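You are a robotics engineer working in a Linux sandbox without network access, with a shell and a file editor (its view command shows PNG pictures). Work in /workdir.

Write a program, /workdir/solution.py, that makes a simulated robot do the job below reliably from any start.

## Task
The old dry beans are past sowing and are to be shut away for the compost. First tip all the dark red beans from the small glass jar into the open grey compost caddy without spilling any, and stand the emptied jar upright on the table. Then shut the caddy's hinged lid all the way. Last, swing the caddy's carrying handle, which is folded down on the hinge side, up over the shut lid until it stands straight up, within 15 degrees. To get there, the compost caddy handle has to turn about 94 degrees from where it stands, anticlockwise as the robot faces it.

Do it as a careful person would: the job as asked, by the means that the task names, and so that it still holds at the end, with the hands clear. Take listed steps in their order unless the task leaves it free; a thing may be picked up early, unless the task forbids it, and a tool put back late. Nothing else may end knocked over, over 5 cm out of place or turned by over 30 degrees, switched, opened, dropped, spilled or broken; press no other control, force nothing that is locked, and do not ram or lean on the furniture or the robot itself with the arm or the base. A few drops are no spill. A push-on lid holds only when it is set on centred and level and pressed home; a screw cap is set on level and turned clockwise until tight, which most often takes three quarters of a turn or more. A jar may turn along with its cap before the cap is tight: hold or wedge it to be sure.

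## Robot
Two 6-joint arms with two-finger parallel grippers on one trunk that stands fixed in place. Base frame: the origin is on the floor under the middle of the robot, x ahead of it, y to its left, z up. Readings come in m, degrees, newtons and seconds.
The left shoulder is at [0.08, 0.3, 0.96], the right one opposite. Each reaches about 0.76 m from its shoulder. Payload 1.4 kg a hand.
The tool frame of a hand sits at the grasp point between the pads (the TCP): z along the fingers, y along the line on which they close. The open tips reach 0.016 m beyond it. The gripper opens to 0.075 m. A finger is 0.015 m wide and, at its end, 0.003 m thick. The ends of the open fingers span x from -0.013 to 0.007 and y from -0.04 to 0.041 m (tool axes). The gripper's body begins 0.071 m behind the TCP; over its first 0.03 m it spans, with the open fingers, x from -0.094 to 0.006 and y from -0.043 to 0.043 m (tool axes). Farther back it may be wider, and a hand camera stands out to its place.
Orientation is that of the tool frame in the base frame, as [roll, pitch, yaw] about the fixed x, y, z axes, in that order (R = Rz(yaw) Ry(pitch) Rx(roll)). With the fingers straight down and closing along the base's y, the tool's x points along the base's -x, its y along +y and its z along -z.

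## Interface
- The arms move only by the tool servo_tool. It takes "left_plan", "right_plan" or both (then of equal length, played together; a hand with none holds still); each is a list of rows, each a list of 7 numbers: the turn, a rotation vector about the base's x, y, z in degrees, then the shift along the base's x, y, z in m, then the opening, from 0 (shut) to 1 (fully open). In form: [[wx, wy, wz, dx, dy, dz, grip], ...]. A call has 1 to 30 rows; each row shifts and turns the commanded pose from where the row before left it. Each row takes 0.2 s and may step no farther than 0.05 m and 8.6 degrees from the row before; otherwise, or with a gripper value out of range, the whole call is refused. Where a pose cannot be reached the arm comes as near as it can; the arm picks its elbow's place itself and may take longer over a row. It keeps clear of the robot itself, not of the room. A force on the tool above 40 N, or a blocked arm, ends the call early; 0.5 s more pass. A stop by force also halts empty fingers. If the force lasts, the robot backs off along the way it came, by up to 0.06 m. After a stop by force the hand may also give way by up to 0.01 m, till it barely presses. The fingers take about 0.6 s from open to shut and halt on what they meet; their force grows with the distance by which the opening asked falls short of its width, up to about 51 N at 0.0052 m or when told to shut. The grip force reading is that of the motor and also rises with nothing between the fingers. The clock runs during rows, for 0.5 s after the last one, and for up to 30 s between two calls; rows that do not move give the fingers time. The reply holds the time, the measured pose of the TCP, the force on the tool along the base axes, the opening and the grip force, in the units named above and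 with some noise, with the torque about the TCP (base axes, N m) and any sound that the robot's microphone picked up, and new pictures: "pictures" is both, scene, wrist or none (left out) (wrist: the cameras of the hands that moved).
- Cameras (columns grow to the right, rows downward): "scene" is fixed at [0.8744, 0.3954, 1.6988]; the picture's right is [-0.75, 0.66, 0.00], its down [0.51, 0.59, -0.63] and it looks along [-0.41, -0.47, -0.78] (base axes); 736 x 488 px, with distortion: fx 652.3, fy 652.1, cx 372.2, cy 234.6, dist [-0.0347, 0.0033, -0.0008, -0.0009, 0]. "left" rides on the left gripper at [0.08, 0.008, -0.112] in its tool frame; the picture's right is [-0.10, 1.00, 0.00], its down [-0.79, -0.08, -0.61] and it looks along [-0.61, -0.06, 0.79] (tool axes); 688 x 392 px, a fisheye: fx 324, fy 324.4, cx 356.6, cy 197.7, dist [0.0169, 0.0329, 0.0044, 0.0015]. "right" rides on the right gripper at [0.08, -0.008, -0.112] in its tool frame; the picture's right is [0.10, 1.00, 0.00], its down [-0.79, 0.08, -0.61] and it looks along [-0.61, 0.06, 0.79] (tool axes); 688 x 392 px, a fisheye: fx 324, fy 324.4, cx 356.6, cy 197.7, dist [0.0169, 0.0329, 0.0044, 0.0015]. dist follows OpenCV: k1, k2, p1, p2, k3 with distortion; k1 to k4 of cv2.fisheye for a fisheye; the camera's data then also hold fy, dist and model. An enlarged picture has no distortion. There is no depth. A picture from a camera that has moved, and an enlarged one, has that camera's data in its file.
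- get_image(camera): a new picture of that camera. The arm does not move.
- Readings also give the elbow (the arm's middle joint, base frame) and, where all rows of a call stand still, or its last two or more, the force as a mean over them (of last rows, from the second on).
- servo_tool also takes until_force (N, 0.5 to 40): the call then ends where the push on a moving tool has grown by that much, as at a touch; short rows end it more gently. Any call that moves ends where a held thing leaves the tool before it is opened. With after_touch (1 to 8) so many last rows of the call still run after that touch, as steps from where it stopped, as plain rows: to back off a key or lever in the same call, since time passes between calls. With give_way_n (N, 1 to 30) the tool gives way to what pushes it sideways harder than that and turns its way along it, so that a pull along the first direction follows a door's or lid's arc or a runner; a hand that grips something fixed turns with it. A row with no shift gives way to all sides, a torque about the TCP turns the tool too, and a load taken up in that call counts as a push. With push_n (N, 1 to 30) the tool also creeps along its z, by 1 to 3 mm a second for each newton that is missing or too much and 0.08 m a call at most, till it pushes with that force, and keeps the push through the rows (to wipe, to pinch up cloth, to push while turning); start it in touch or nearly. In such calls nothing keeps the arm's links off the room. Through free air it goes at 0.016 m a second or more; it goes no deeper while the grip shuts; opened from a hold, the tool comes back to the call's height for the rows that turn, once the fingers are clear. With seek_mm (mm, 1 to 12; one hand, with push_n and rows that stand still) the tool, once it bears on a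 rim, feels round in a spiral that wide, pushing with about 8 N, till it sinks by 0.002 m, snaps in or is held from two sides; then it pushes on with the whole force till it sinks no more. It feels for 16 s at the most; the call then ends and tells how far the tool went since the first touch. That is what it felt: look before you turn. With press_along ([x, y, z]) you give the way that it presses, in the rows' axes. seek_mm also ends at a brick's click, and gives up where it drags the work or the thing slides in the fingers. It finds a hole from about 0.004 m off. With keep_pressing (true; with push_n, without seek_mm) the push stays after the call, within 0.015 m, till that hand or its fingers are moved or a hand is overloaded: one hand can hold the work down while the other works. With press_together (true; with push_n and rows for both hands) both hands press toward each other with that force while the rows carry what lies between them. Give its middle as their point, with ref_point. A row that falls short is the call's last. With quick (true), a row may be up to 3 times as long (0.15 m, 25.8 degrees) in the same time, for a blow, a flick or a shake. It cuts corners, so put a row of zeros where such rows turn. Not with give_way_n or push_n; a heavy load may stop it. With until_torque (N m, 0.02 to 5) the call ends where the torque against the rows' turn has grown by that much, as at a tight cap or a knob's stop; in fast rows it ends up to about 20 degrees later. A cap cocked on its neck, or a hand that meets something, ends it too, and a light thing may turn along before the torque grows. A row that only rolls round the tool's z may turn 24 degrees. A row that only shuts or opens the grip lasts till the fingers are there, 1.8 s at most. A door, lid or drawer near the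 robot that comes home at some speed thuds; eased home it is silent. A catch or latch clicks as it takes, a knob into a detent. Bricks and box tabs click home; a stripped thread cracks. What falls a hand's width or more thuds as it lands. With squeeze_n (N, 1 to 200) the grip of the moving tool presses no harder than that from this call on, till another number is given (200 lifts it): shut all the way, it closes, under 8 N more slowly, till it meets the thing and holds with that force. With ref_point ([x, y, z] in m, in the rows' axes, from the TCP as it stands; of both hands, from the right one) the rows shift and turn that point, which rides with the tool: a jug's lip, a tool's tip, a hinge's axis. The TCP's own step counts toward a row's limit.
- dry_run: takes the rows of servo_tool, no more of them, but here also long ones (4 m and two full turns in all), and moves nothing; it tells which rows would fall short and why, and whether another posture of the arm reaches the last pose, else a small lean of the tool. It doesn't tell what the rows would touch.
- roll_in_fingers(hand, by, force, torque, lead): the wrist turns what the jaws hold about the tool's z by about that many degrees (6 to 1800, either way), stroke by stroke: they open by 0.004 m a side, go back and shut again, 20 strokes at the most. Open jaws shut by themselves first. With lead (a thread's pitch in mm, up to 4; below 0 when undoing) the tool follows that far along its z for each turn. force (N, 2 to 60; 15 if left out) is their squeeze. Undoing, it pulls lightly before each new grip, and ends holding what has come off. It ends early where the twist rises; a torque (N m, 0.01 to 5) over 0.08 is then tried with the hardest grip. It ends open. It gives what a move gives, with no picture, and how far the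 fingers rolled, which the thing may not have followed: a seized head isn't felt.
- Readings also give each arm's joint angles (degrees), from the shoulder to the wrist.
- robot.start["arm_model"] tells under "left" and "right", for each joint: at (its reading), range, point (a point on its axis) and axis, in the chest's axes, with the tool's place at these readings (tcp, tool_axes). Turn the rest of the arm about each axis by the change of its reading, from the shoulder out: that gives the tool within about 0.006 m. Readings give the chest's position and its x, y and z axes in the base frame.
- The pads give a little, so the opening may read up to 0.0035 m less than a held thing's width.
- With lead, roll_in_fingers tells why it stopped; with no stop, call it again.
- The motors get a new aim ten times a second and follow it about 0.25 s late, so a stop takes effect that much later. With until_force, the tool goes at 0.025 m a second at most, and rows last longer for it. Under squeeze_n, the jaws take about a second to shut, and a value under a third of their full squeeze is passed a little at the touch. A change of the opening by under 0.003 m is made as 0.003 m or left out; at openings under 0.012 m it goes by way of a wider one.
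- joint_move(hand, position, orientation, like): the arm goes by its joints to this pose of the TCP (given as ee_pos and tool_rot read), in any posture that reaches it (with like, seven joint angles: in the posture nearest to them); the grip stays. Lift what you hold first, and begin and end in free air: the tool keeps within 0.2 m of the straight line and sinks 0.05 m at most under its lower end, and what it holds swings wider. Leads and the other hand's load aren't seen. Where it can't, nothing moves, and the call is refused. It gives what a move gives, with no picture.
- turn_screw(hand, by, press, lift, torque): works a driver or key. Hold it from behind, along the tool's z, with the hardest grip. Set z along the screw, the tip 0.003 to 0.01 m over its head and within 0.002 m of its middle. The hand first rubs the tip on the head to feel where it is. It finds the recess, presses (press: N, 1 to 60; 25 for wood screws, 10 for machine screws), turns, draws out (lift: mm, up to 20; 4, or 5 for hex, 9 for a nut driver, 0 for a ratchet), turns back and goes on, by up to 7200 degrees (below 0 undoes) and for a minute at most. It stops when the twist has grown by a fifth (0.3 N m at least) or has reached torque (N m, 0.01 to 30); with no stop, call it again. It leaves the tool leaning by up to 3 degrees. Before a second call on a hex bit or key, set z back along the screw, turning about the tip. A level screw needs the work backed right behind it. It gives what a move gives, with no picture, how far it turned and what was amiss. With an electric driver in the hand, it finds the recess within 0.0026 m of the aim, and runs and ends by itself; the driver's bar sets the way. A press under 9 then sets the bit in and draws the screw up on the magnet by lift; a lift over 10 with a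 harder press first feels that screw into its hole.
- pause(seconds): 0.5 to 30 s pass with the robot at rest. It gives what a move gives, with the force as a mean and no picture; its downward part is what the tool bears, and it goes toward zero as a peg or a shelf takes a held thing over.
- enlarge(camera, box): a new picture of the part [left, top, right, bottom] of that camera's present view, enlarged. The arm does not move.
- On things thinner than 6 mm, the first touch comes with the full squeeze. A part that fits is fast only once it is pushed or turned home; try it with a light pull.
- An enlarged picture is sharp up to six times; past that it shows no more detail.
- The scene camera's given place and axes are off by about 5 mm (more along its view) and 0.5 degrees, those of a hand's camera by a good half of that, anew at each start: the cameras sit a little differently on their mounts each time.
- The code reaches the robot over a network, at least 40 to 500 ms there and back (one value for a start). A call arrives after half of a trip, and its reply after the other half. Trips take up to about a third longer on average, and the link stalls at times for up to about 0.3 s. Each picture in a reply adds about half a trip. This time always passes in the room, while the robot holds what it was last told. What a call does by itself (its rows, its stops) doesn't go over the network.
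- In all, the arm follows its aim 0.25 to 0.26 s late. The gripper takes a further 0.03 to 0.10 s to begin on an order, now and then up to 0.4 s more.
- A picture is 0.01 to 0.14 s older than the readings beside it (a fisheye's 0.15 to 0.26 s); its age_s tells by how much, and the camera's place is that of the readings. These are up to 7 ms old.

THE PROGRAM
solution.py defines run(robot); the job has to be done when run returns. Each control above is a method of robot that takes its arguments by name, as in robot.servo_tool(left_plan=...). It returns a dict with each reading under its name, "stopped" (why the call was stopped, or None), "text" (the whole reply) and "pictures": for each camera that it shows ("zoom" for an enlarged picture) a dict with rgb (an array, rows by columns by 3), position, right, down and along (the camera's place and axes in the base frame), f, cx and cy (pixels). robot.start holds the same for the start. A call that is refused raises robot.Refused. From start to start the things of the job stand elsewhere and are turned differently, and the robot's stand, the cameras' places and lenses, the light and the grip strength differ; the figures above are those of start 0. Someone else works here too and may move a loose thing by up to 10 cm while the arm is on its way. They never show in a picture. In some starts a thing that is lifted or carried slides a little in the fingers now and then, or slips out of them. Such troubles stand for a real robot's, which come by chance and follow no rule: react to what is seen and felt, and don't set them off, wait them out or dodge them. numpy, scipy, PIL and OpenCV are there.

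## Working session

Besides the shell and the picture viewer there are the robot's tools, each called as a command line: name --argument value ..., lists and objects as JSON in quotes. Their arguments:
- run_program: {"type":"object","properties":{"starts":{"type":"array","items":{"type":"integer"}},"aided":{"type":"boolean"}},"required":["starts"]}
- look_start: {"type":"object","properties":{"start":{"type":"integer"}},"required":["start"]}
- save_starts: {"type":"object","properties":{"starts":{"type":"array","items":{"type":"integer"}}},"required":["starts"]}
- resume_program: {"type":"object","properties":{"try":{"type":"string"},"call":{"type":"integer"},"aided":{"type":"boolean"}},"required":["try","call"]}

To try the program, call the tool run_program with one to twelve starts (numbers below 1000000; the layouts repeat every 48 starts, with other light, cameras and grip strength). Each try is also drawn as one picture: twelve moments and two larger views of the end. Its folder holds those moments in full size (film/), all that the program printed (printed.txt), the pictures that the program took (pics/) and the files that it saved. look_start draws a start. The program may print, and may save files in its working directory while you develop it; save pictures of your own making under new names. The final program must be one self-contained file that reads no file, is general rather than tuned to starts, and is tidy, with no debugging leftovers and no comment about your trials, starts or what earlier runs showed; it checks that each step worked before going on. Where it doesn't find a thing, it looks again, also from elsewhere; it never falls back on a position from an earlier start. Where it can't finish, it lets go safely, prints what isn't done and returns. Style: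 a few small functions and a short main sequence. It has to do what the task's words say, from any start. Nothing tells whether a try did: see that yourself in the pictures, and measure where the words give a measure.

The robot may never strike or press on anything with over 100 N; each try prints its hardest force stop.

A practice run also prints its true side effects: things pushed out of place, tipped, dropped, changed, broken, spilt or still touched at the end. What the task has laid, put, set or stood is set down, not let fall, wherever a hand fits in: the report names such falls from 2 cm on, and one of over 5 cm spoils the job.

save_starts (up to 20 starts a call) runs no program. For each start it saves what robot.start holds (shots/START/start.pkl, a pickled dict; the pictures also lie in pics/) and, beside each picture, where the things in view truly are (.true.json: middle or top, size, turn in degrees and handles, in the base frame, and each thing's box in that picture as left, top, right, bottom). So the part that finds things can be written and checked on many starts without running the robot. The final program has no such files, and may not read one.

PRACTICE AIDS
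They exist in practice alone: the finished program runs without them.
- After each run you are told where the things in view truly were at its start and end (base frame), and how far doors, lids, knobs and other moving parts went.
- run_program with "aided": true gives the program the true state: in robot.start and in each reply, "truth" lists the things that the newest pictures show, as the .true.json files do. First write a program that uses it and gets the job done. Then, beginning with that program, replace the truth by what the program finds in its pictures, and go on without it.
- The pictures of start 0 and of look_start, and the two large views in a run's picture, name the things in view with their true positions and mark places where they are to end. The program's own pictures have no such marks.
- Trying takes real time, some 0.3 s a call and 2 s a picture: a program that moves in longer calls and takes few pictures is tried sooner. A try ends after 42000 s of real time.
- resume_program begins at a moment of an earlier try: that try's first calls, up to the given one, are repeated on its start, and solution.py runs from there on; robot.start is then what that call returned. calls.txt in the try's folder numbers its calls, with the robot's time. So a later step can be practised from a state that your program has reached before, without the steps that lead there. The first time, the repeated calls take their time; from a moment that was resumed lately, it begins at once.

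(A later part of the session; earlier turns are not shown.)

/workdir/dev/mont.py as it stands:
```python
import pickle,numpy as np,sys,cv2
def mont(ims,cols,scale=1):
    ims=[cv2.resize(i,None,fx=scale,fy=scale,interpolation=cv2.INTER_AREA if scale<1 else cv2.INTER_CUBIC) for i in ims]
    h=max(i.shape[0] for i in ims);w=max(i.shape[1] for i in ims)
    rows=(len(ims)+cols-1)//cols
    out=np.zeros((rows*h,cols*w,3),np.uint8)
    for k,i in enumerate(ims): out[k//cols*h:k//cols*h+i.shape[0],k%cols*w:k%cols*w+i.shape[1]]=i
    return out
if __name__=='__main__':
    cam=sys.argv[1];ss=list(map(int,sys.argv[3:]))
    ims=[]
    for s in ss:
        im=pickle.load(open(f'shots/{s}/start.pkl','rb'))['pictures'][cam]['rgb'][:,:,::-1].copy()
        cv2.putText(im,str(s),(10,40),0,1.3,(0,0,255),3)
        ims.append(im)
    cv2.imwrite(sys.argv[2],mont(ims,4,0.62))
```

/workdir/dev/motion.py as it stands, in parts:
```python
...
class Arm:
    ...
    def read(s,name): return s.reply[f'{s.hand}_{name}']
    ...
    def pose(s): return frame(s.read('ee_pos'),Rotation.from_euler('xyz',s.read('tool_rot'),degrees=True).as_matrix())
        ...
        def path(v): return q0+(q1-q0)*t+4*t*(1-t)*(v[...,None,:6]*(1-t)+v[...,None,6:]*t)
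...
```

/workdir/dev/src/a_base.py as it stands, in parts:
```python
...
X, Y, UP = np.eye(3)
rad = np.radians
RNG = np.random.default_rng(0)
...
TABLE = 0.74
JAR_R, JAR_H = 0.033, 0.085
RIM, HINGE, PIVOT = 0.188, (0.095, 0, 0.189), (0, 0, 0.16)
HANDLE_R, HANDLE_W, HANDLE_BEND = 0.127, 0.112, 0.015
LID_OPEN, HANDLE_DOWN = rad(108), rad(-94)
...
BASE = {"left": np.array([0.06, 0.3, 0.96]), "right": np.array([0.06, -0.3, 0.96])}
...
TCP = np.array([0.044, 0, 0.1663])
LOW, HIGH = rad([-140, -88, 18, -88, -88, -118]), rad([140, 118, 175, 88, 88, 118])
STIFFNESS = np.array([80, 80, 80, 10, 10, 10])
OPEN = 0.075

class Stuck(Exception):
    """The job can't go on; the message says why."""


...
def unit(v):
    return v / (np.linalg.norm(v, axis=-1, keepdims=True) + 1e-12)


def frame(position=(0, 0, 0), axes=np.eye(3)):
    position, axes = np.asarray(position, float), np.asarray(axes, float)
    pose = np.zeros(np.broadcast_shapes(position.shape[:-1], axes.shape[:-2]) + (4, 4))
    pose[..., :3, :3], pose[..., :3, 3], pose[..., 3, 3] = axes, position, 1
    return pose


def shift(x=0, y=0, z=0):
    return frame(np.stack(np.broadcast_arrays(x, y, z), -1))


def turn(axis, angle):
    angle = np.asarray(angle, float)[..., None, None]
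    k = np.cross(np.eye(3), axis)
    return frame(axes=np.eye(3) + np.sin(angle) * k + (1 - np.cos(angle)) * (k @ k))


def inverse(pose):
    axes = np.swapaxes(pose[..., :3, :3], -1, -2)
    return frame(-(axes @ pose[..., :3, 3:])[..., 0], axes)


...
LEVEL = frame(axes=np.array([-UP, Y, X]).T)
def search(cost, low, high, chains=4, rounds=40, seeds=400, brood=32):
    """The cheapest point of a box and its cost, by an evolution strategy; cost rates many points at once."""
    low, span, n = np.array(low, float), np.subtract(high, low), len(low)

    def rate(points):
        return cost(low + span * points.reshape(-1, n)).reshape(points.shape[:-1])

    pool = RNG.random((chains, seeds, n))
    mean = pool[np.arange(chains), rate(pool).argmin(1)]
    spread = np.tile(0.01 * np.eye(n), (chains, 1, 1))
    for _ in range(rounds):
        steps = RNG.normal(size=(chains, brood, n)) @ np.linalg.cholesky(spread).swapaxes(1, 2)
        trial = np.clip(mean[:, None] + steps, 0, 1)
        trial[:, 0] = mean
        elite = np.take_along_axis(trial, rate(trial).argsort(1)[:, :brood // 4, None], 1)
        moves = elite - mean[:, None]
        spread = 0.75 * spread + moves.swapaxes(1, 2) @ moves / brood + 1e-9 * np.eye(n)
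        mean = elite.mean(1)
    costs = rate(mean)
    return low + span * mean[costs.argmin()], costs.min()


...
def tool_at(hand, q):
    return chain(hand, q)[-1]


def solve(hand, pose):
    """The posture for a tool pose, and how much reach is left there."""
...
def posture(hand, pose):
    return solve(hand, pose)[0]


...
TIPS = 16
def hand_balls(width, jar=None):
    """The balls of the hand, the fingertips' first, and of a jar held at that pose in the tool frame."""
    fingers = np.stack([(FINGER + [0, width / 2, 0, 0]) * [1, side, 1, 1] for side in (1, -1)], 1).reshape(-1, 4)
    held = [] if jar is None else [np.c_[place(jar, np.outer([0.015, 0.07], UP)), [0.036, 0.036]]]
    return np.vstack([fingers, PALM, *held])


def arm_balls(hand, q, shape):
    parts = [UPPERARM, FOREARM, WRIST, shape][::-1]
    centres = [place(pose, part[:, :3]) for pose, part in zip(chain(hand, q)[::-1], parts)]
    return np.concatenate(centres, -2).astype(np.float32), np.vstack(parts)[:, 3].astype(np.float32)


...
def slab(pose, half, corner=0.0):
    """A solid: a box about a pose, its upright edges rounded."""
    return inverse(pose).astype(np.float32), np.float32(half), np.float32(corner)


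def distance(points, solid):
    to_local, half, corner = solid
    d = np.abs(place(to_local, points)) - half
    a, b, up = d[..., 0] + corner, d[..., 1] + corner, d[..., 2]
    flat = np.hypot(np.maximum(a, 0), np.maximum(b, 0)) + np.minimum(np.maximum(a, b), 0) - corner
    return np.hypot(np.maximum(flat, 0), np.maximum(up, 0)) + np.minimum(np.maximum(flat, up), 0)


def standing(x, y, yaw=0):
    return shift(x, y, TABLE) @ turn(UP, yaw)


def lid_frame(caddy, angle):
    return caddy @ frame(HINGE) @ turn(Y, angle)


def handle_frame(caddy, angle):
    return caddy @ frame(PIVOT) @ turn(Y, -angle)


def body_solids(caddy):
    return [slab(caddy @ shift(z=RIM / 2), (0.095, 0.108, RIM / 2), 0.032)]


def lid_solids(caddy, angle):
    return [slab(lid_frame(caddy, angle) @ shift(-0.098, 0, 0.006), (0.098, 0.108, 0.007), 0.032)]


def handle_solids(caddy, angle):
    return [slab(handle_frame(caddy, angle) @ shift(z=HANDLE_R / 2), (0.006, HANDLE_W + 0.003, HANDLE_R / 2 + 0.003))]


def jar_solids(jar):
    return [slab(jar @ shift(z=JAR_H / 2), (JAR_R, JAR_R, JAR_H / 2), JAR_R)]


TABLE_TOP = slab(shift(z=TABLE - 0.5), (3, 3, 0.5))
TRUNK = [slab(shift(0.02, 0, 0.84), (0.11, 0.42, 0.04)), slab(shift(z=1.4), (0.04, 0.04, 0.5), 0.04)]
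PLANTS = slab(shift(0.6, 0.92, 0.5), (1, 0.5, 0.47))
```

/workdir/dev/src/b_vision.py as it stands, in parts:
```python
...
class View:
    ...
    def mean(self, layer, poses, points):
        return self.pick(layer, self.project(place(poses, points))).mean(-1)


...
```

View /workdir/dev/v.png

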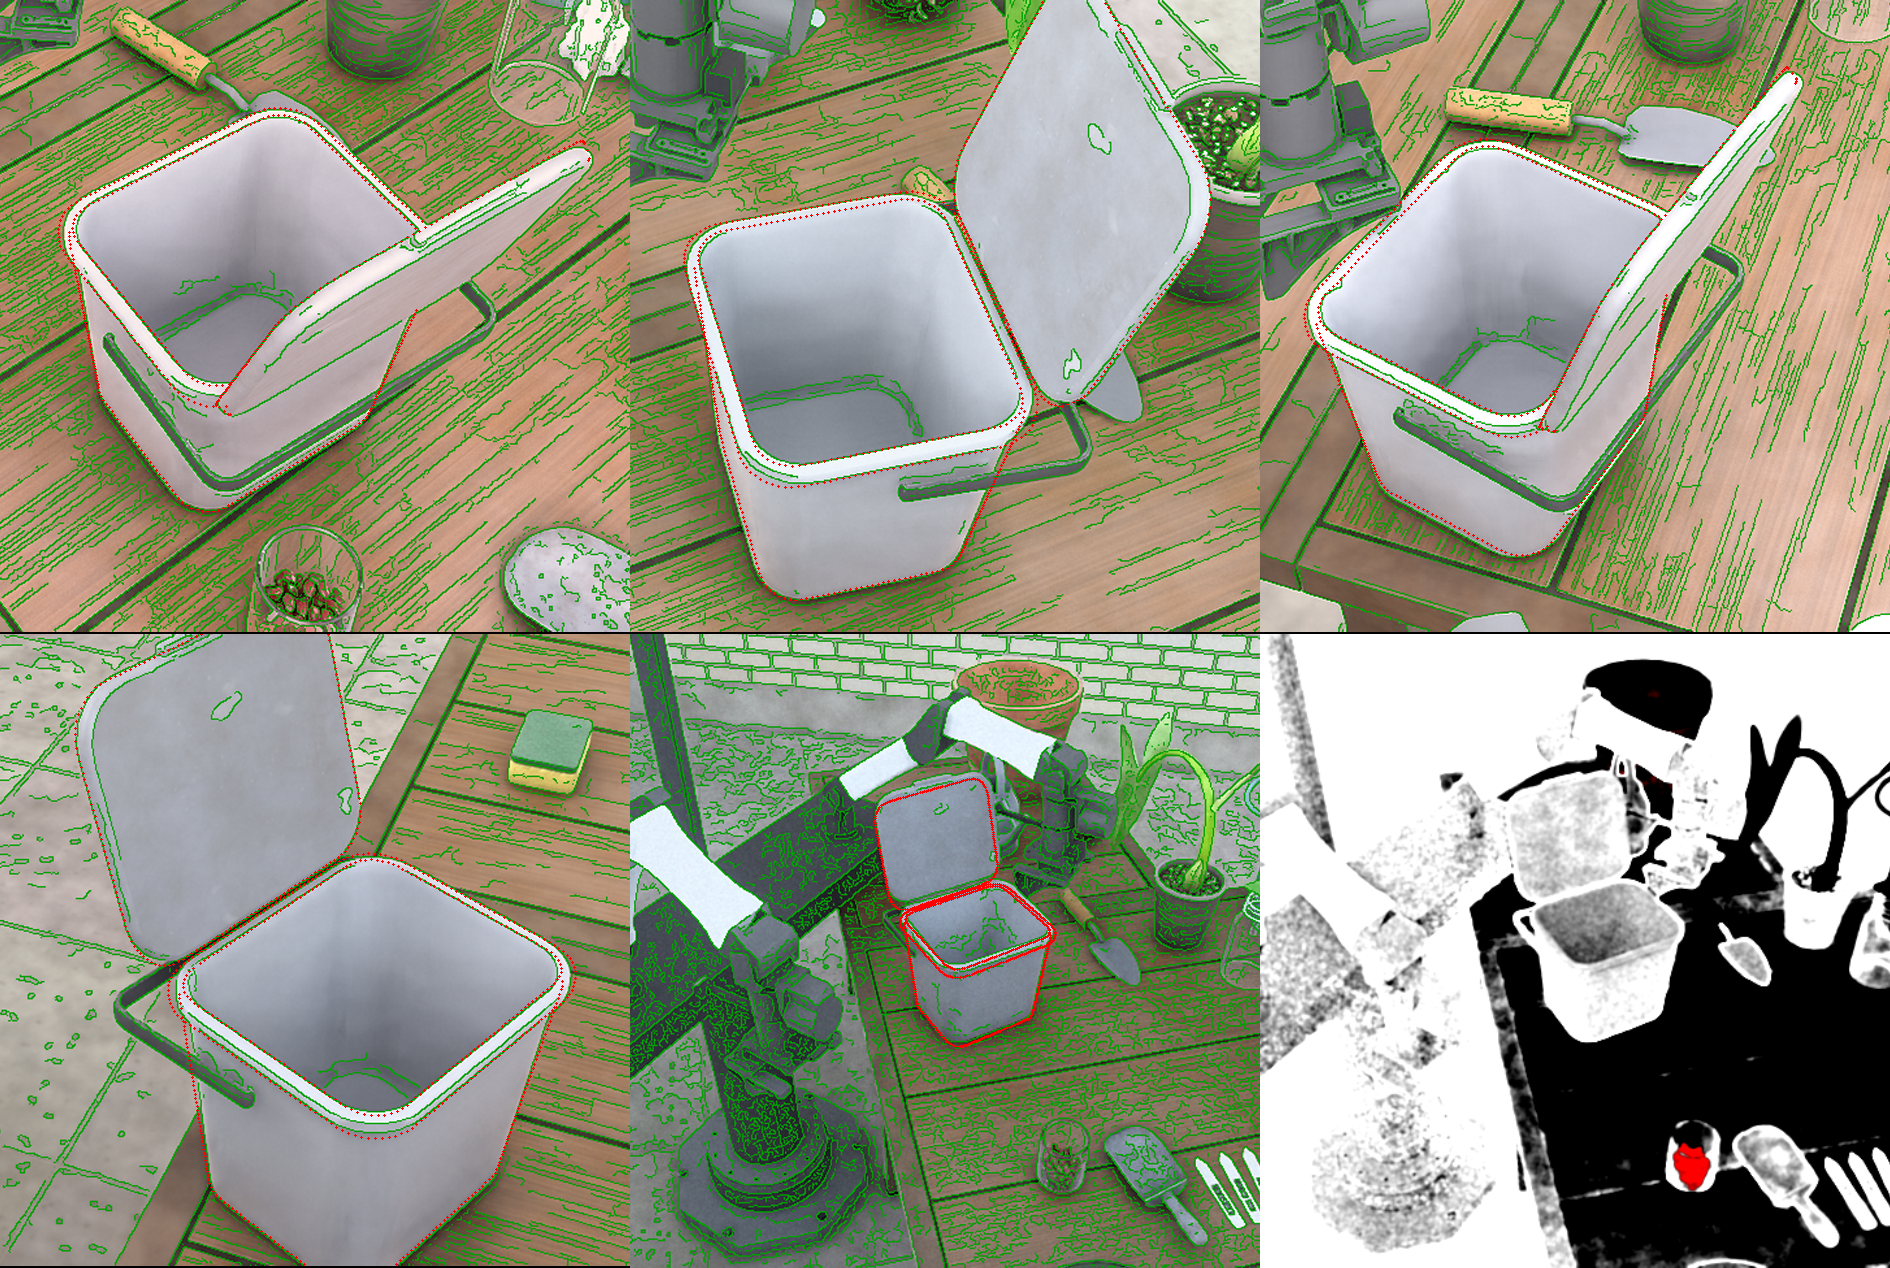

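```bash
cd /workdir; ls runs/009_start41/pics runs/010_start41/pics runs/011_start41/pics runs/012_start41/pics | grep png | tr '\n' ' '; python -c "
import sys,glob; sys.path.insert(0,'dev')
import cv2
from mont import mont
F=sorted(glob.glob('runs/009_start41/pics/*right.png'))[1:4]+sorted(glob.glob('runs/010_start41/pics/*right.png'))[1:3]+[f for f in sorted(glob.glob('runs/012_start41/pics/*.png')) if 'left' in f or 'right' in f][2:6]
print(F)
cv2.imwrite('dev/v.png',mont([cv2.imread(f) for f in F],3,0.9))
"
```

```text
000_left.png 000_right.png 000_scene.png 000_left.png 000_right.png 000_scene.png 001_right.png 001_scene.png 002_right.png 003_right.png 003_scene.png 004_zoom.png 005_right.png 005_scene.png 006_right.png 006_scene.png 012_right.png 012_scene.png 013_right.png 013_scene.png 014_right.png 014_scene.png 015_right.png 015_scene.png 016_right.png 016_scene.png 017_right.png 017_scene.png 018_right.png 018_scene.png 019_right.png 019_scene.png 020_right.png 020_scene.png 026_right.png 026_scene.png 000_left.png 000_right.png 000_scene.png 001_left.png 001_scene.png 024_zoom.png 025_left.png 025_scene.png 027_left.png 027_scene.png 028_left.png 028_scene.png 029_left.png 030_zoom.png 053_left.png 053_scene.png 054_zoom.png ['runs/010_start41/pics/001_right.png', 'runs/010_start41/pics/002_right.png', 'runs/012_start41/pics/029_left.png', 'runs/012_start41/pics/053_left.png']
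```

View /workdir/dev/v.png

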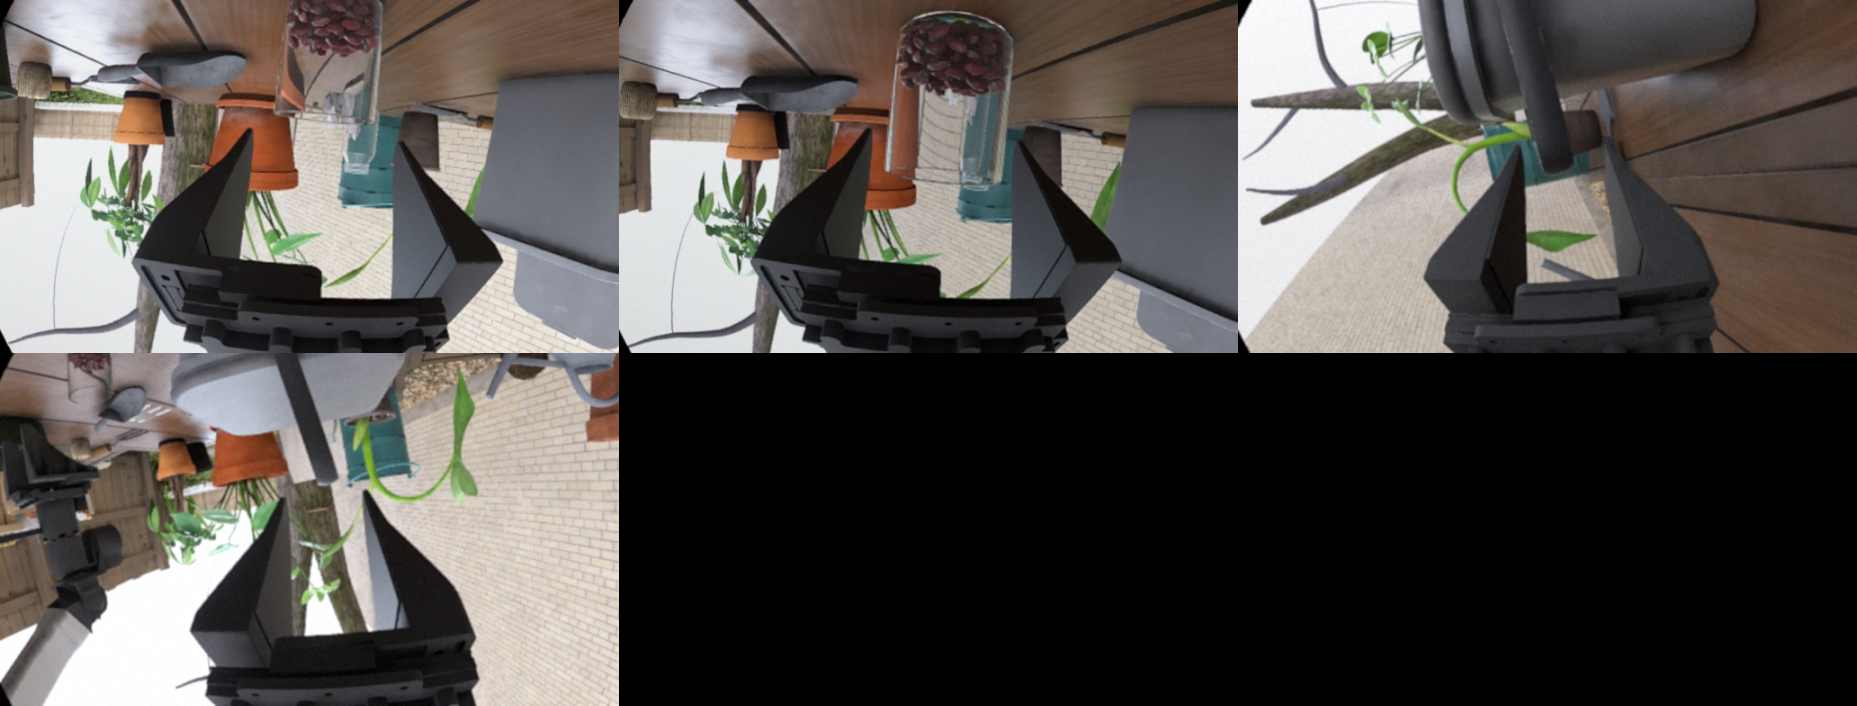

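```bash
cd /workdir/dev/src; python - <<'E'
s=open('a_base.py').read()
s=s.replace('''class Stuck(Exception):
    """The job can't go on; the message says why."""
''','''class Hitch(Exception):
    """A step didn't work, and may be tried again; the message says what was seen or felt."""
''')
s=s.replace('''    pool = RNG.random((chains, seeds, n))
''','''    pool = RNG.random((chains, seeds, n))
    pool[0, 0] = 0.5
''')
s=s.replace("rad([-140, -88, 18, -88, -88, -118])","rad([-140, -88, 17, -88, -88, -118])")
open('a_base.py','w').write(s)
E
cat > c_plan.py <<'E'
from a_base import *


# ---------------------------------------------------------------- planning

def short(value, wanted, scale):
    """A cost that is about 1 at the wanted value, fades above it and climbs below it."""
    return 2 * np.logaddexp(0, (wanted - value) / scale) ** 2


def gaps(hand, q, shape, solids, touched=()):
    """The arm's distance from each solid; the fingertips don't count for the touched ones."""
    centres, radii = arm_balls(hand, q, shape)
    firsts = [0] * len(solids) + [TIPS] * len(touched)
    return np.stack([(distance(centres[..., first:, :], solid) - radii[first:]).min(-1)
                     for solid, first in zip([*solids, *touched], firsts)], -1)


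def at_joint_ends(q):
    return short(np.minimum(q - LOW, HIGH - q).min(-1), rad(1), rad(1))


def strain(hand, poses, shape, solids, touched=(), clear=0.02):
    """The cost of taking the tool through poses (plans x steps): joint ends, reach, jumps and near misses."""
    q, slack = solve(hand, poses)
    cost = at_joint_ends(q) + short(slack, 0.002, 0.002) + short(gaps(hand, q, shape, solids, touched), clear, 0.008).sum(-1)
    jumps = np.abs(np.diff(q, axis=-2)).max((-1, -2), initial=0)
    return (cost.max(-1) + cost.mean(-1)) / 2 + short(-jumps, -rad(50), rad(8))


def tilt_of(jar):
    return np.arccos(np.clip(jar[..., 2, 2], -1, 1))


def plan_route(hand, start, goal, shape, solids, jar=None):
    """Postures that lead round the solids and high over the table, a held jar never tilting far."""
    t = np.linspace(0, 1, 28)[:, None]
    bulge = 4 * t * (1 - t)

    def path(v):
        return start + (goal - start) * t + bulge * (v[..., None, :6] * (1 - t) + v[..., None, 6:] * t)

    def cost(v):
        q = path(v)
        gap = gaps(hand, q, shape, [TABLE_TOP, *solids])
        steps = short(gap[..., 1:], 0.03, 0.012).sum(-1) + short(gap[..., 0], 0.1 * np.sqrt(bulge[:, 0]), 0.015)
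        steps += 20 * np.maximum(np.maximum(LOW - q, q - HIGH), 0).sum(-1) + 1000 * np.maximum(0.008 - gap, 0).sum(-1)
        if jar is not None:
            steps += short(-tilt_of(tool_at(hand, q) @ jar), -rad(52), rad(3))
        return steps.mean(-1) + 0.5 * (v**2).sum(-1)

    needed = np.minimum(gaps(hand, np.array([start, goal]), shape, solids).min(0) - 0.005, 0.015)
    for chains in (1, 4, 8):
        q = path(search(cost, [-1.2] * 12, [1.2] * 12, chains=chains, rounds=30, seeds=30)[0])
        if (gaps(hand, q, shape, solids) > needed).all():
            return q
    raise Hitch("there is no clear way for the arm")


def backed(pose, back):
    """The tool pose drawn back from a grip on the jar, on a line that slopes up a little."""
    level = unit(pose[..., :3, 2] * [1, 1, 0])
    return frame(np.asarray(back)[..., None] * (0.2 * UP - level)) @ pose


def plan_grasp(hand, jar, solids):
    """A grip from the side, as the tool's pose in the jar's frame, and its cost."""
    def hold(v):
        yaw, pitch, height, depth = v.T
        return turn(UP, yaw) @ shift(depth, 0, height) @ turn(Y, pitch) @ LEVEL

    def cost(v):
        poses = backed((jar @ hold(v))[:, None], np.array([0.1, 0.05, 0]))
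        q = posture(hand, poses[:, -1])
        low = short(gaps(hand, q, hand_balls(OPEN), [TABLE_TOP])[:, 0], 0.011, 0.004)
        odd = (((v[:, 1:] - [rad(24), 0.062, 0]) / [rad(6), 0.01, 0.006]) ** 2).sum(-1) + q[:, 4] ** 2
        return strain(hand, poses, hand_balls(OPEN), solids) + low + odd

    v, cost = search(cost, [-2.5, rad(14), 0.05, -0.022], [2.5, rad(35), 0.076, 0.004], chains=2)
    return hold(v), cost


def jar_tipped(lip, heading, tilt, side):
    """The jar's pose when it tips that way over a lip, which lies at the angle side round its rim."""
    return frame(lip) @ turn(UP, heading) @ turn(Y, tilt) @ shift(-JAR_R, 0, -JAR_H) @ turn(UP, -side)


def landing_room(caddy, lip, heading, tilt, side):
    """How far inside the caddy's opening the beans fall: slow ones, fast ones, and those that run along a finger."""
    spout = (turn(UP, heading) @ turn(Y, tilt))[..., None, :3, :3]
    across, along = spout[..., 1], spout[..., 2]
    edge, speed, on_finger = np.array([[-1, 0, 0], [1, 0, 0], [-1, 0.5, 0], [1, 0.5, 0], [0, 0.6, 1]]).T[..., None]
    run = np.interp(np.abs(side), rad([55, 70, 80, 90, 100]), [0, 0.015, 0.03, 0.065, 0.1])[..., None, None]
    start = lip[..., None, :] + 0.018 * edge * across + on_finger * run * along
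    velocity = speed * along + 0.1 * edge * across
    drop = np.maximum(start[..., 2] - TABLE - RIM, 0)
    time = (velocity[..., 2] + np.sqrt(velocity[..., 2] ** 2 + 2 * 9.8 * drop)) / 9.8
    return -distance(start + velocity * time[..., None], slab(caddy, (0.086, 0.099, 9), 0.025)).max(-1)


def plan_pour(hand, caddy, jar, solids, last_tilt):
    """Tool poses that tip the jar (a pose in the tool frame) over the caddy, the tilts they reach, and the cost."""
    out = unit((caddy[:3, 3] - BASE[hand]) * [1, 1, 0])
    ahead = np.arctan2(out[1], out[0])
    shape, tool = hand_balls(2 * JAR_R, jar), inverse(jar)

    def spout(knots, tilts):
        """Knots are the lip's place over the rim's middle (3), the hand's bearing and the side."""
        return caddy[:3, 3] + RIM * UP + knots[..., :3], ahead + knots[..., 3] + knots[..., 4], tilts, knots[..., 4]

    def blend(first, last, count):
        return first[..., None, :] + (last - first)[..., None, :] * np.linspace(0, 1, count)[:, None]

    def cost(first, last, tilts):
        pour = spout(blend(first, last, len(tilts)), tilts)
        room = landing_room(caddy, *pour)[:, tilts > rad(60)].min(-1)
        swing = 0.15 * ((last - first)[..., 3:] ** 2).sum(-1) + 30 * ((last - first)[..., :3] ** 2).sum(-1)
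        return strain(hand, jar_tipped(*pour) @ tool, shape, solids) + short(room, 0.038, 0.008) + swing

    lead, flow = rad(np.linspace(48, 85, 4)), np.linspace(rad(85), last_tilt, 4)
    plans = []
    for sides in (rad([10, 92]), rad([-92, -10])):
        low, high = [-0.07, -0.07, 0.03, -1.5, sides[0]], [0.07, 0.07, 0.2, 1.5, sides[1]]
        change = np.array([0.04, 0.04, 0.06, 0.7, 0.5])
        v, price = search(lambda v: cost(v[:, :5] + v[:, 5:], v[:, :5], flow) + 0.6 * (v[:, 4] / rad(80)) ** 4,
                          np.r_[low, -change], np.r_[high, change], rounds=50)
        middle, change = v[:5] + v[5:], np.array([0.08, 0.08, 0.1, 1, 1])
        first, extra = search(lambda v: cost(v, middle, lead), middle - change, middle + change, chains=2, rounds=25)
        plans.append((price + extra / 2, np.vstack([blend(first, middle, 8), blend(middle, v[:5], 8)[1:]])))
    price, knots = min(plans, key=lambda plan: plan[0])
    tilts = np.r_[np.linspace(lead[0], lead[-1], 8), np.linspace(flow[0], flow[-1], 8)[1:]]
    return jar_tipped(*spout(knots, tilts)) @ tool, price


def plan_lid(hand, caddy, solids):
    """Tool poses that push the lid shut with the fingertips, from behind it to near its catch, and their cost."""
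    out = caddy[:3, 3] - BASE[hand]

    def poses(v, count):
        share = np.linspace(0, 1, count)
        angles = (LID_OPEN + rad(14)) * (1 - share)
        first, last = v[..., None, :5], v[..., None, 5:]
        along, across, yaw, pitch, roll = np.moveaxis(first + (last - first) * share[:, None], -1, 0)
        tip = (lid_frame(caddy, angles) @ shift(-along, across, 0.015))[..., :3, 3]
        aim = turn(UP, np.arctan2(out[1], out[0]) + yaw) @ turn(Y, pitch) @ LEVEL @ turn(UP, roll)
        return frame(tip) @ aim @ shift(z=-0.012), angles

    def cost(v):
        path, angles = poses(v, 9)
        aside = 60 * ((v[:, [0, 5]] - [0.15, 0.168]) ** 2).sum(-1) + 60 * v[:, 1] ** 2 + 200 * v[:, 6] ** 2
        swing = 0.1 * ((v[:, 2:5] - v[:, 7:]) ** 2).sum(-1) + 0.5 * np.cos(v[:, 8])
        return strain(hand, path, hand_balls(0), solids, lid_solids(caddy, angles)) + aside + swing

    v, price = search(cost, [0.1, -0.07, -1.6, -0.3, -2, 0.14, -0.05, -1.6, 0.3, -2],
                      [0.165, 0.07, 1.6, 1.4, 2, 0.172, 0.05, 1.6, 1.57, 2], chains=3)
    return poses(v, 16)[0], price


def strap(u):
    """A frame on the handle's strap, u along it from the middle, in the handle's frame; z points inward."""
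    straight, sign = HANDLE_W - HANDLE_BEND, np.sign(u)
    bend = np.clip((np.abs(u) - straight) / HANDLE_BEND, 0, np.pi / 2)
    rest = np.maximum(np.abs(u) - straight - HANDLE_BEND * np.pi / 2, 0)
    return (shift(0, np.clip(u, -straight, straight), HANDLE_R - HANDLE_BEND) @ turn(X, -sign * bend)
            @ shift(0, sign * rest, HANDLE_BEND) @ turn(X, np.pi))


def plan_swing(hand, caddy, angle, solids):
    """Tool poses, in the caddy's frame, that hold the handle from that angle to upright, and their cost."""
    def poses(v, count):
        share = np.linspace(0, 1, count)
        u, flip, twist0, twist1, lean0, lean1 = v.T[..., None]
        return (handle_frame(frame(), angle * (1 - share)) @ strap(u) @ turn(Y, twist0 + (twist1 - twist0) * share)
                @ turn(X, lean0 + (lean1 - lean0) * share) @ turn(UP, np.copysign(np.pi / 2, flip)))

    def cost(v):
        path, angles = caddy @ poses(v, 7), angle * np.linspace(1, 0, 7)
        back = shift(z=np.array([-0.06, 0]))
        price = strain(hand, path, hand_balls(0.012), solids, clear=0.012)
        for end in (0, -1):
            price += strain(hand, path[:, end, None] @ back, hand_balls(0.045), solids, clear=0.012) / 2
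        return price + 0.6 * (v[:, 2:4] ** 4).sum(-1) + 0.3 * (v[:, 2:] ** 2).sum(-1)

    v, price = search(cost, [-0.135, -1, -1.3, -1.3, -1, -1], [0.135, 1, 1.3, 1.3, 1, 1], chains=6, rounds=30)
    return poses(v, 16), price
E
cat > ../e3.py <<'E'
import sys,pickle,time; sys.path.insert(0,'/workdir/dev/src')
from c_plan import *
np.set_printoptions(precision=3,suppress=True,linewidth=170)
L=pickle.load(open('/workdir/dev/layouts.pkl','rb'))
deg=np.degrees
for s in range(int(sys.argv[1]),48,2):
    t=time.time(); c=standing(*L[s]['caddy']); j=standing(*L[s]['jar']); R=TRUNK+[PLANTS]
    W=R+body_solids(c)+lid_solids(c,LID_OPEN)+handle_solids(c,HANDLE_DOWN)
    h,k=plan_grasp('right',j,W); yaw=np.arctan2(h[1,2],h[0,2]); h0=turn(UP,-yaw)@h
    o='%2d G%4.1f p%2.0f h%2.0f d%3.0f'%(s,k,deg(-np.arcsin(h[2,2])),h0[2,3]*1e3,h0[0,3]*1e3)
    jar=inverse(shift(0,0,.063)@turn(Y,rad(24))@LEVEL); P,k=plan_pour('right',c,jar,W,rad(122)); q=posture('right',P); u=(P@jar)[:,2,:3]
    o+=' | P%4.1f s%4.0f%4.0f%4.0f g%3.0f'%(k,*deg(np.arctan2(-u[:,1],-u[:,0]))[[0,7,14]],gaps('right',q,hand_balls(.066,jar),W).min()*1e3)
    W=R+[TABLE_TOP]+body_solids(c)+jar_solids(j)
    o+=' | L %4.1f %4.1f'%tuple(plan_lid(h,c,W+handle_solids(c,HANDLE_DOWN))[1] for h in BASE)
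    S={h:plan_swing(h,c,HANDLE_DOWN,W+lid_solids(c,0)) for h in BASE}; b=min(S,key=lambda h:S[h][1]); P=S[b][0]
    o+=' | H %5.1f %5.1f y%4.0f g%3.0f'%(S['left'][1],S['right'][1],P[0,1,3]*1e3,gaps(b,posture(b,c@P),hand_balls(.012),W+lid_solids(c,0)).min()*1e3)
    print(o,'%.0fs'%(time.time()-t),flush=True)
E
cd ..; export OMP_NUM_THREADS=1 OPENBLAS_NUM_THREADS=1; python e3.py 0 > a.txt & python e3.py 1 > b.txt; wait; sort -n a.txt b.txt
```

```text
 0 G 0.1 p25 h63 d -0 | P 1.9 s -58 -54 -33 g 24 | L  2.1  2.3 | H   0.5   0.5 y-110 g 16 5s
 1 G 0.1 p25 h63 d -0 | P 2.2 s -75 -70 -82 g 24 | L  2.3  2.8 | H   0.5   0.5 y-110 g 16 5s
 2 G 3.2 p21 h71 d -5 | P 1.0 s -63 -52 -48 g 27 | L  2.0  3.1 | H   0.5   0.5 y-110 g 16 5s
 3 G 0.1 p25 h63 d -0 | P 4.0 s -74 -74 -81 g 17 | L  2.4  3.3 | H   0.5   0.6 y-110 g 16 5s
 4 G 8.1 p18 h76 d-11 | P 1.6 s  88  33  20 g 16 | L  2.1  2.3 | H   0.5   0.5 y-110 g 16 5s
 5 G 0.1 p25 h63 d  0 | P 0.5 s  52  52  48 g 33 | L  1.8  3.4 | H   1.2   0.6 y 112 g 17 5s
 6 G 2.8 p21 h71 d -5 | P 1.0 s  56  41  25 g 30 | L  1.9  2.2 | H   0.9   0.5 y 110 g 16 5s
 7 G 1.3 p25 h63 d -0 | P 0.9 s -53 -54 -27 g 30 | L  2.2  2.3 | H   0.5   0.5 y-110 g 16 5s
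 8 G 0.1 p25 h63 d -0 | P 1.7 s -47 -68 -82 g 30 | L  2.5  2.3 | H   0.5   0.5 y-110 g 16 6s
 9 G 0.2 p25 h64 d -0 | P 0.9 s  59  45  22 g 29 | L  2.1  2.2 | H   0.7   0.5 y 111 g 16 6s
10 G 4.9 p19 h74 d -8 | P 0.5 s -46 -52 -42 g 33 | L  2.0  2.8 | H   2.0   0.5 y-110 g 16 6s
11 G 4.9 p19 h74 d -7 | P 2.3 s -77 -69 -82 g 22 | L  2.1  2.8 | H   0.5   0.5 y-110 g 16 6s
12 G 2.1 p25 h64 d -1 | P 0.5 s -37 -32 -35 g 32 | L  1.9  2.4 | H   0.7   0.5 y-110 g 16 6s
13 G 0.4 p26 h63 d  0 | P 5.0 s -73 -77 -80 g 14 | L  2.0  3.3 | H   0.5   0.6 y-110 g 15 6s
14 G 5.0 p21 h72 d -5 | P 1.1 s -66 -57 -52 g 28 | L  2.3  3.4 | H   0.6   0.5 y-110 g 16 6s
15 G 0.1 p25 h63 d -0 | P 0.3 s  66  60  49 g 37 | L  2.0 183.9 | H   5.2 1018.0 y 108 g 13 6s
16 G 0.2 p25 h63 d  0 | P 0.5 s  46  49  38 g 33 | L  2.1  2.1 | H   0.7   0.5 y 111 g 16 6s
17 G 0.1 p25 h63 d  0 | P 0.5 s  44  49  43 g 32 | L  2.1  2.2 | H   0.7   0.5 y 110 g 16 5s
18 G 1.4 p24 h66 d -2 | P 0.1 s  51  35  27 g 38 | L  2.2  2.2 | H   0.5  14.3 y 111 g 16 5s
19 G 0.1 p25 h63 d  0 | P 5.2 s -87 -62 -43 g 14 | L  2.2  3.1 | H   0.6   0.8 y-108 g 15 5s
20 G11.8 p18 h76 d-15 | P 0.6 s  58  53  49 g 29 | L  2.2  2.9 | H   0.5   0.5 y 110 g 16 6s
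21 G 0.4 p25 h63 d -0 | P 0.4 s  55  56  43 g 35 | L  1.9  2.3 | H   0.9   0.5 y-110 g 16 5s
22 G 8.4 p18 h76 d-11 | P 0.5 s -54 -47 -47 g 33 | L  1.9  2.7 | H   1.1   0.5 y-110 g 16 5s
23 G 0.1 p25 h63 d -0 | P 0.6 s  50  37  35 g 32 | L  2.1  2.2 | H   0.7   0.5 y 110 g 16 5s
24 G 7.0 p18 h76 d-10 | P 0.1 s  51  32  26 g 39 | L  2.2  2.1 | H   0.6   1.3 y 111 g 16 5s
25 G 0.1 p25 h63 d -0 | P 0.1 s  56  32  23 g 38 | L  1.9  2.1 | H   2.0   1.9 y 112 g 13 5s
26 G 0.1 p25 h63 d  0 | P 2.2 s  72  71  82 g 27 | L  2.3  2.6 | H   0.8   0.5 y 110 g 16 5s
27 G 0.1 p25 h63 d  0 | P 2.6 s  74  69  81 g 22 | L  2.3  2.9 | H   0.8   0.5 y 110 g 16 5s
28 G 5.5 p25 h71 d -0 | P 0.2 s  23  32  34 g 37 | L  2.1  2.0 | H   0.6   0.5 y-110 g 16 5s
29 G 7.1 p18 h76 d -9 | P 0.1 s -64 -53 -42 g 38 | L  2.2 89.5 | H   0.6 1202.1 y 112 g 17 5s
30 G 0.1 p25 h63 d  0 | P 3.7 s  79  64  50 g 19 | L  2.1  3.3 | H   0.5   1.2 y-111 g 16 5s
31 G 0.2 p25 h63 d  0 | P 0.4 s  38  47  40 g 34 | L  1.9  2.2 | H   0.9   0.5 y-110 g 16 5s
32 G 0.1 p25 h63 d -0 | P 1.9 s  63  75  81 g 27 | L  2.2  2.9 | H   0.6   0.5 y 110 g 16 5s
33 G 0.2 p25 h63 d -0 | P 1.6 s -50 -79 -80 g 29 | L  1.9  2.3 | H   0.5   0.5 y-111 g 16 5s
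34 G 8.2 p18 h76 d-11 | P 0.7 s -36 -33 -26 g 31 | L  2.0  2.0 | H   0.5   0.5 y-110 g 15 6s
35 G 0.1 p25 h63 d -0 | P 0.5 s  47  43  39 g 33 | L  2.1  2.9 | H   0.7   0.5 y 110 g 16 6s
36 G 0.1 p25 h63 d  0 | P 0.6 s  86  44  38 g 31 | L  2.0  2.7 | H   0.5   0.5 y 110 g 16 5s
37 G 0.3 p25 h63 d  0 | P 1.7 s  45  72  82 g 30 | L  3.1  2.1 | H   1.2   0.6 y 110 g 15 6s
38 G 0.3 p25 h64 d -0 | P 0.4 s -43 -49 -38 g 35 | L  2.1  2.2 | H   0.5   0.5 y 110 g 16 5s
39 G 0.1 p25 h63 d -0 | P 1.8 s  85  72  83 g 23 | L  2.8 392.7 | H   0.5  66.5 y 111 g 16 5s
40 G 0.2 p25 h63 d  0 | P 0.5 s  23  20  34 g 33 | L  2.7  2.0 | H   0.8   0.7 y -97 g 17 5s
41 G 0.1 p25 h63 d  0 | P 0.2 s  66  37  22 g 38 | L  2.0  2.1 | H   0.6   0.5 y 110 g 16 5s
42 G 1.4 p25 h63 d -0 | P 0.2 s  61  25  20 g 32 | L  2.2  2.0 | H   0.5   0.6 y-110 g 16 5s
43 G 0.1 p25 h63 d  0 | P 2.2 s  66  69  82 g 27 | L  2.9  2.7 | H   1.1   0.5 y 110 g 16 5s
44 G 0.3 p25 h63 d -0 | P 2.1 s  62  75  80 g 27 | L  2.4  2.5 | H   0.9   0.5 y 110 g 16 5s
45 G 0.1 p25 h63 d -0 | P 1.8 s  55  68  82 g 30 | L  2.4  2.5 | H   0.8   0.5 y 110 g 16 5s
46 G 0.9 p24 h65 d -1 | P 0.9 s  52  32  21 g 30 | L  2.3  2.3 | H   0.9   0.5 y 111 g 16 5s
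47 G 0.1 p25 h63 d  0 | P 2.5 s -64 -73 -82 g 24 | L  2.0  2.8 | H   0.5   0.7 y-110 g 15 5s
```

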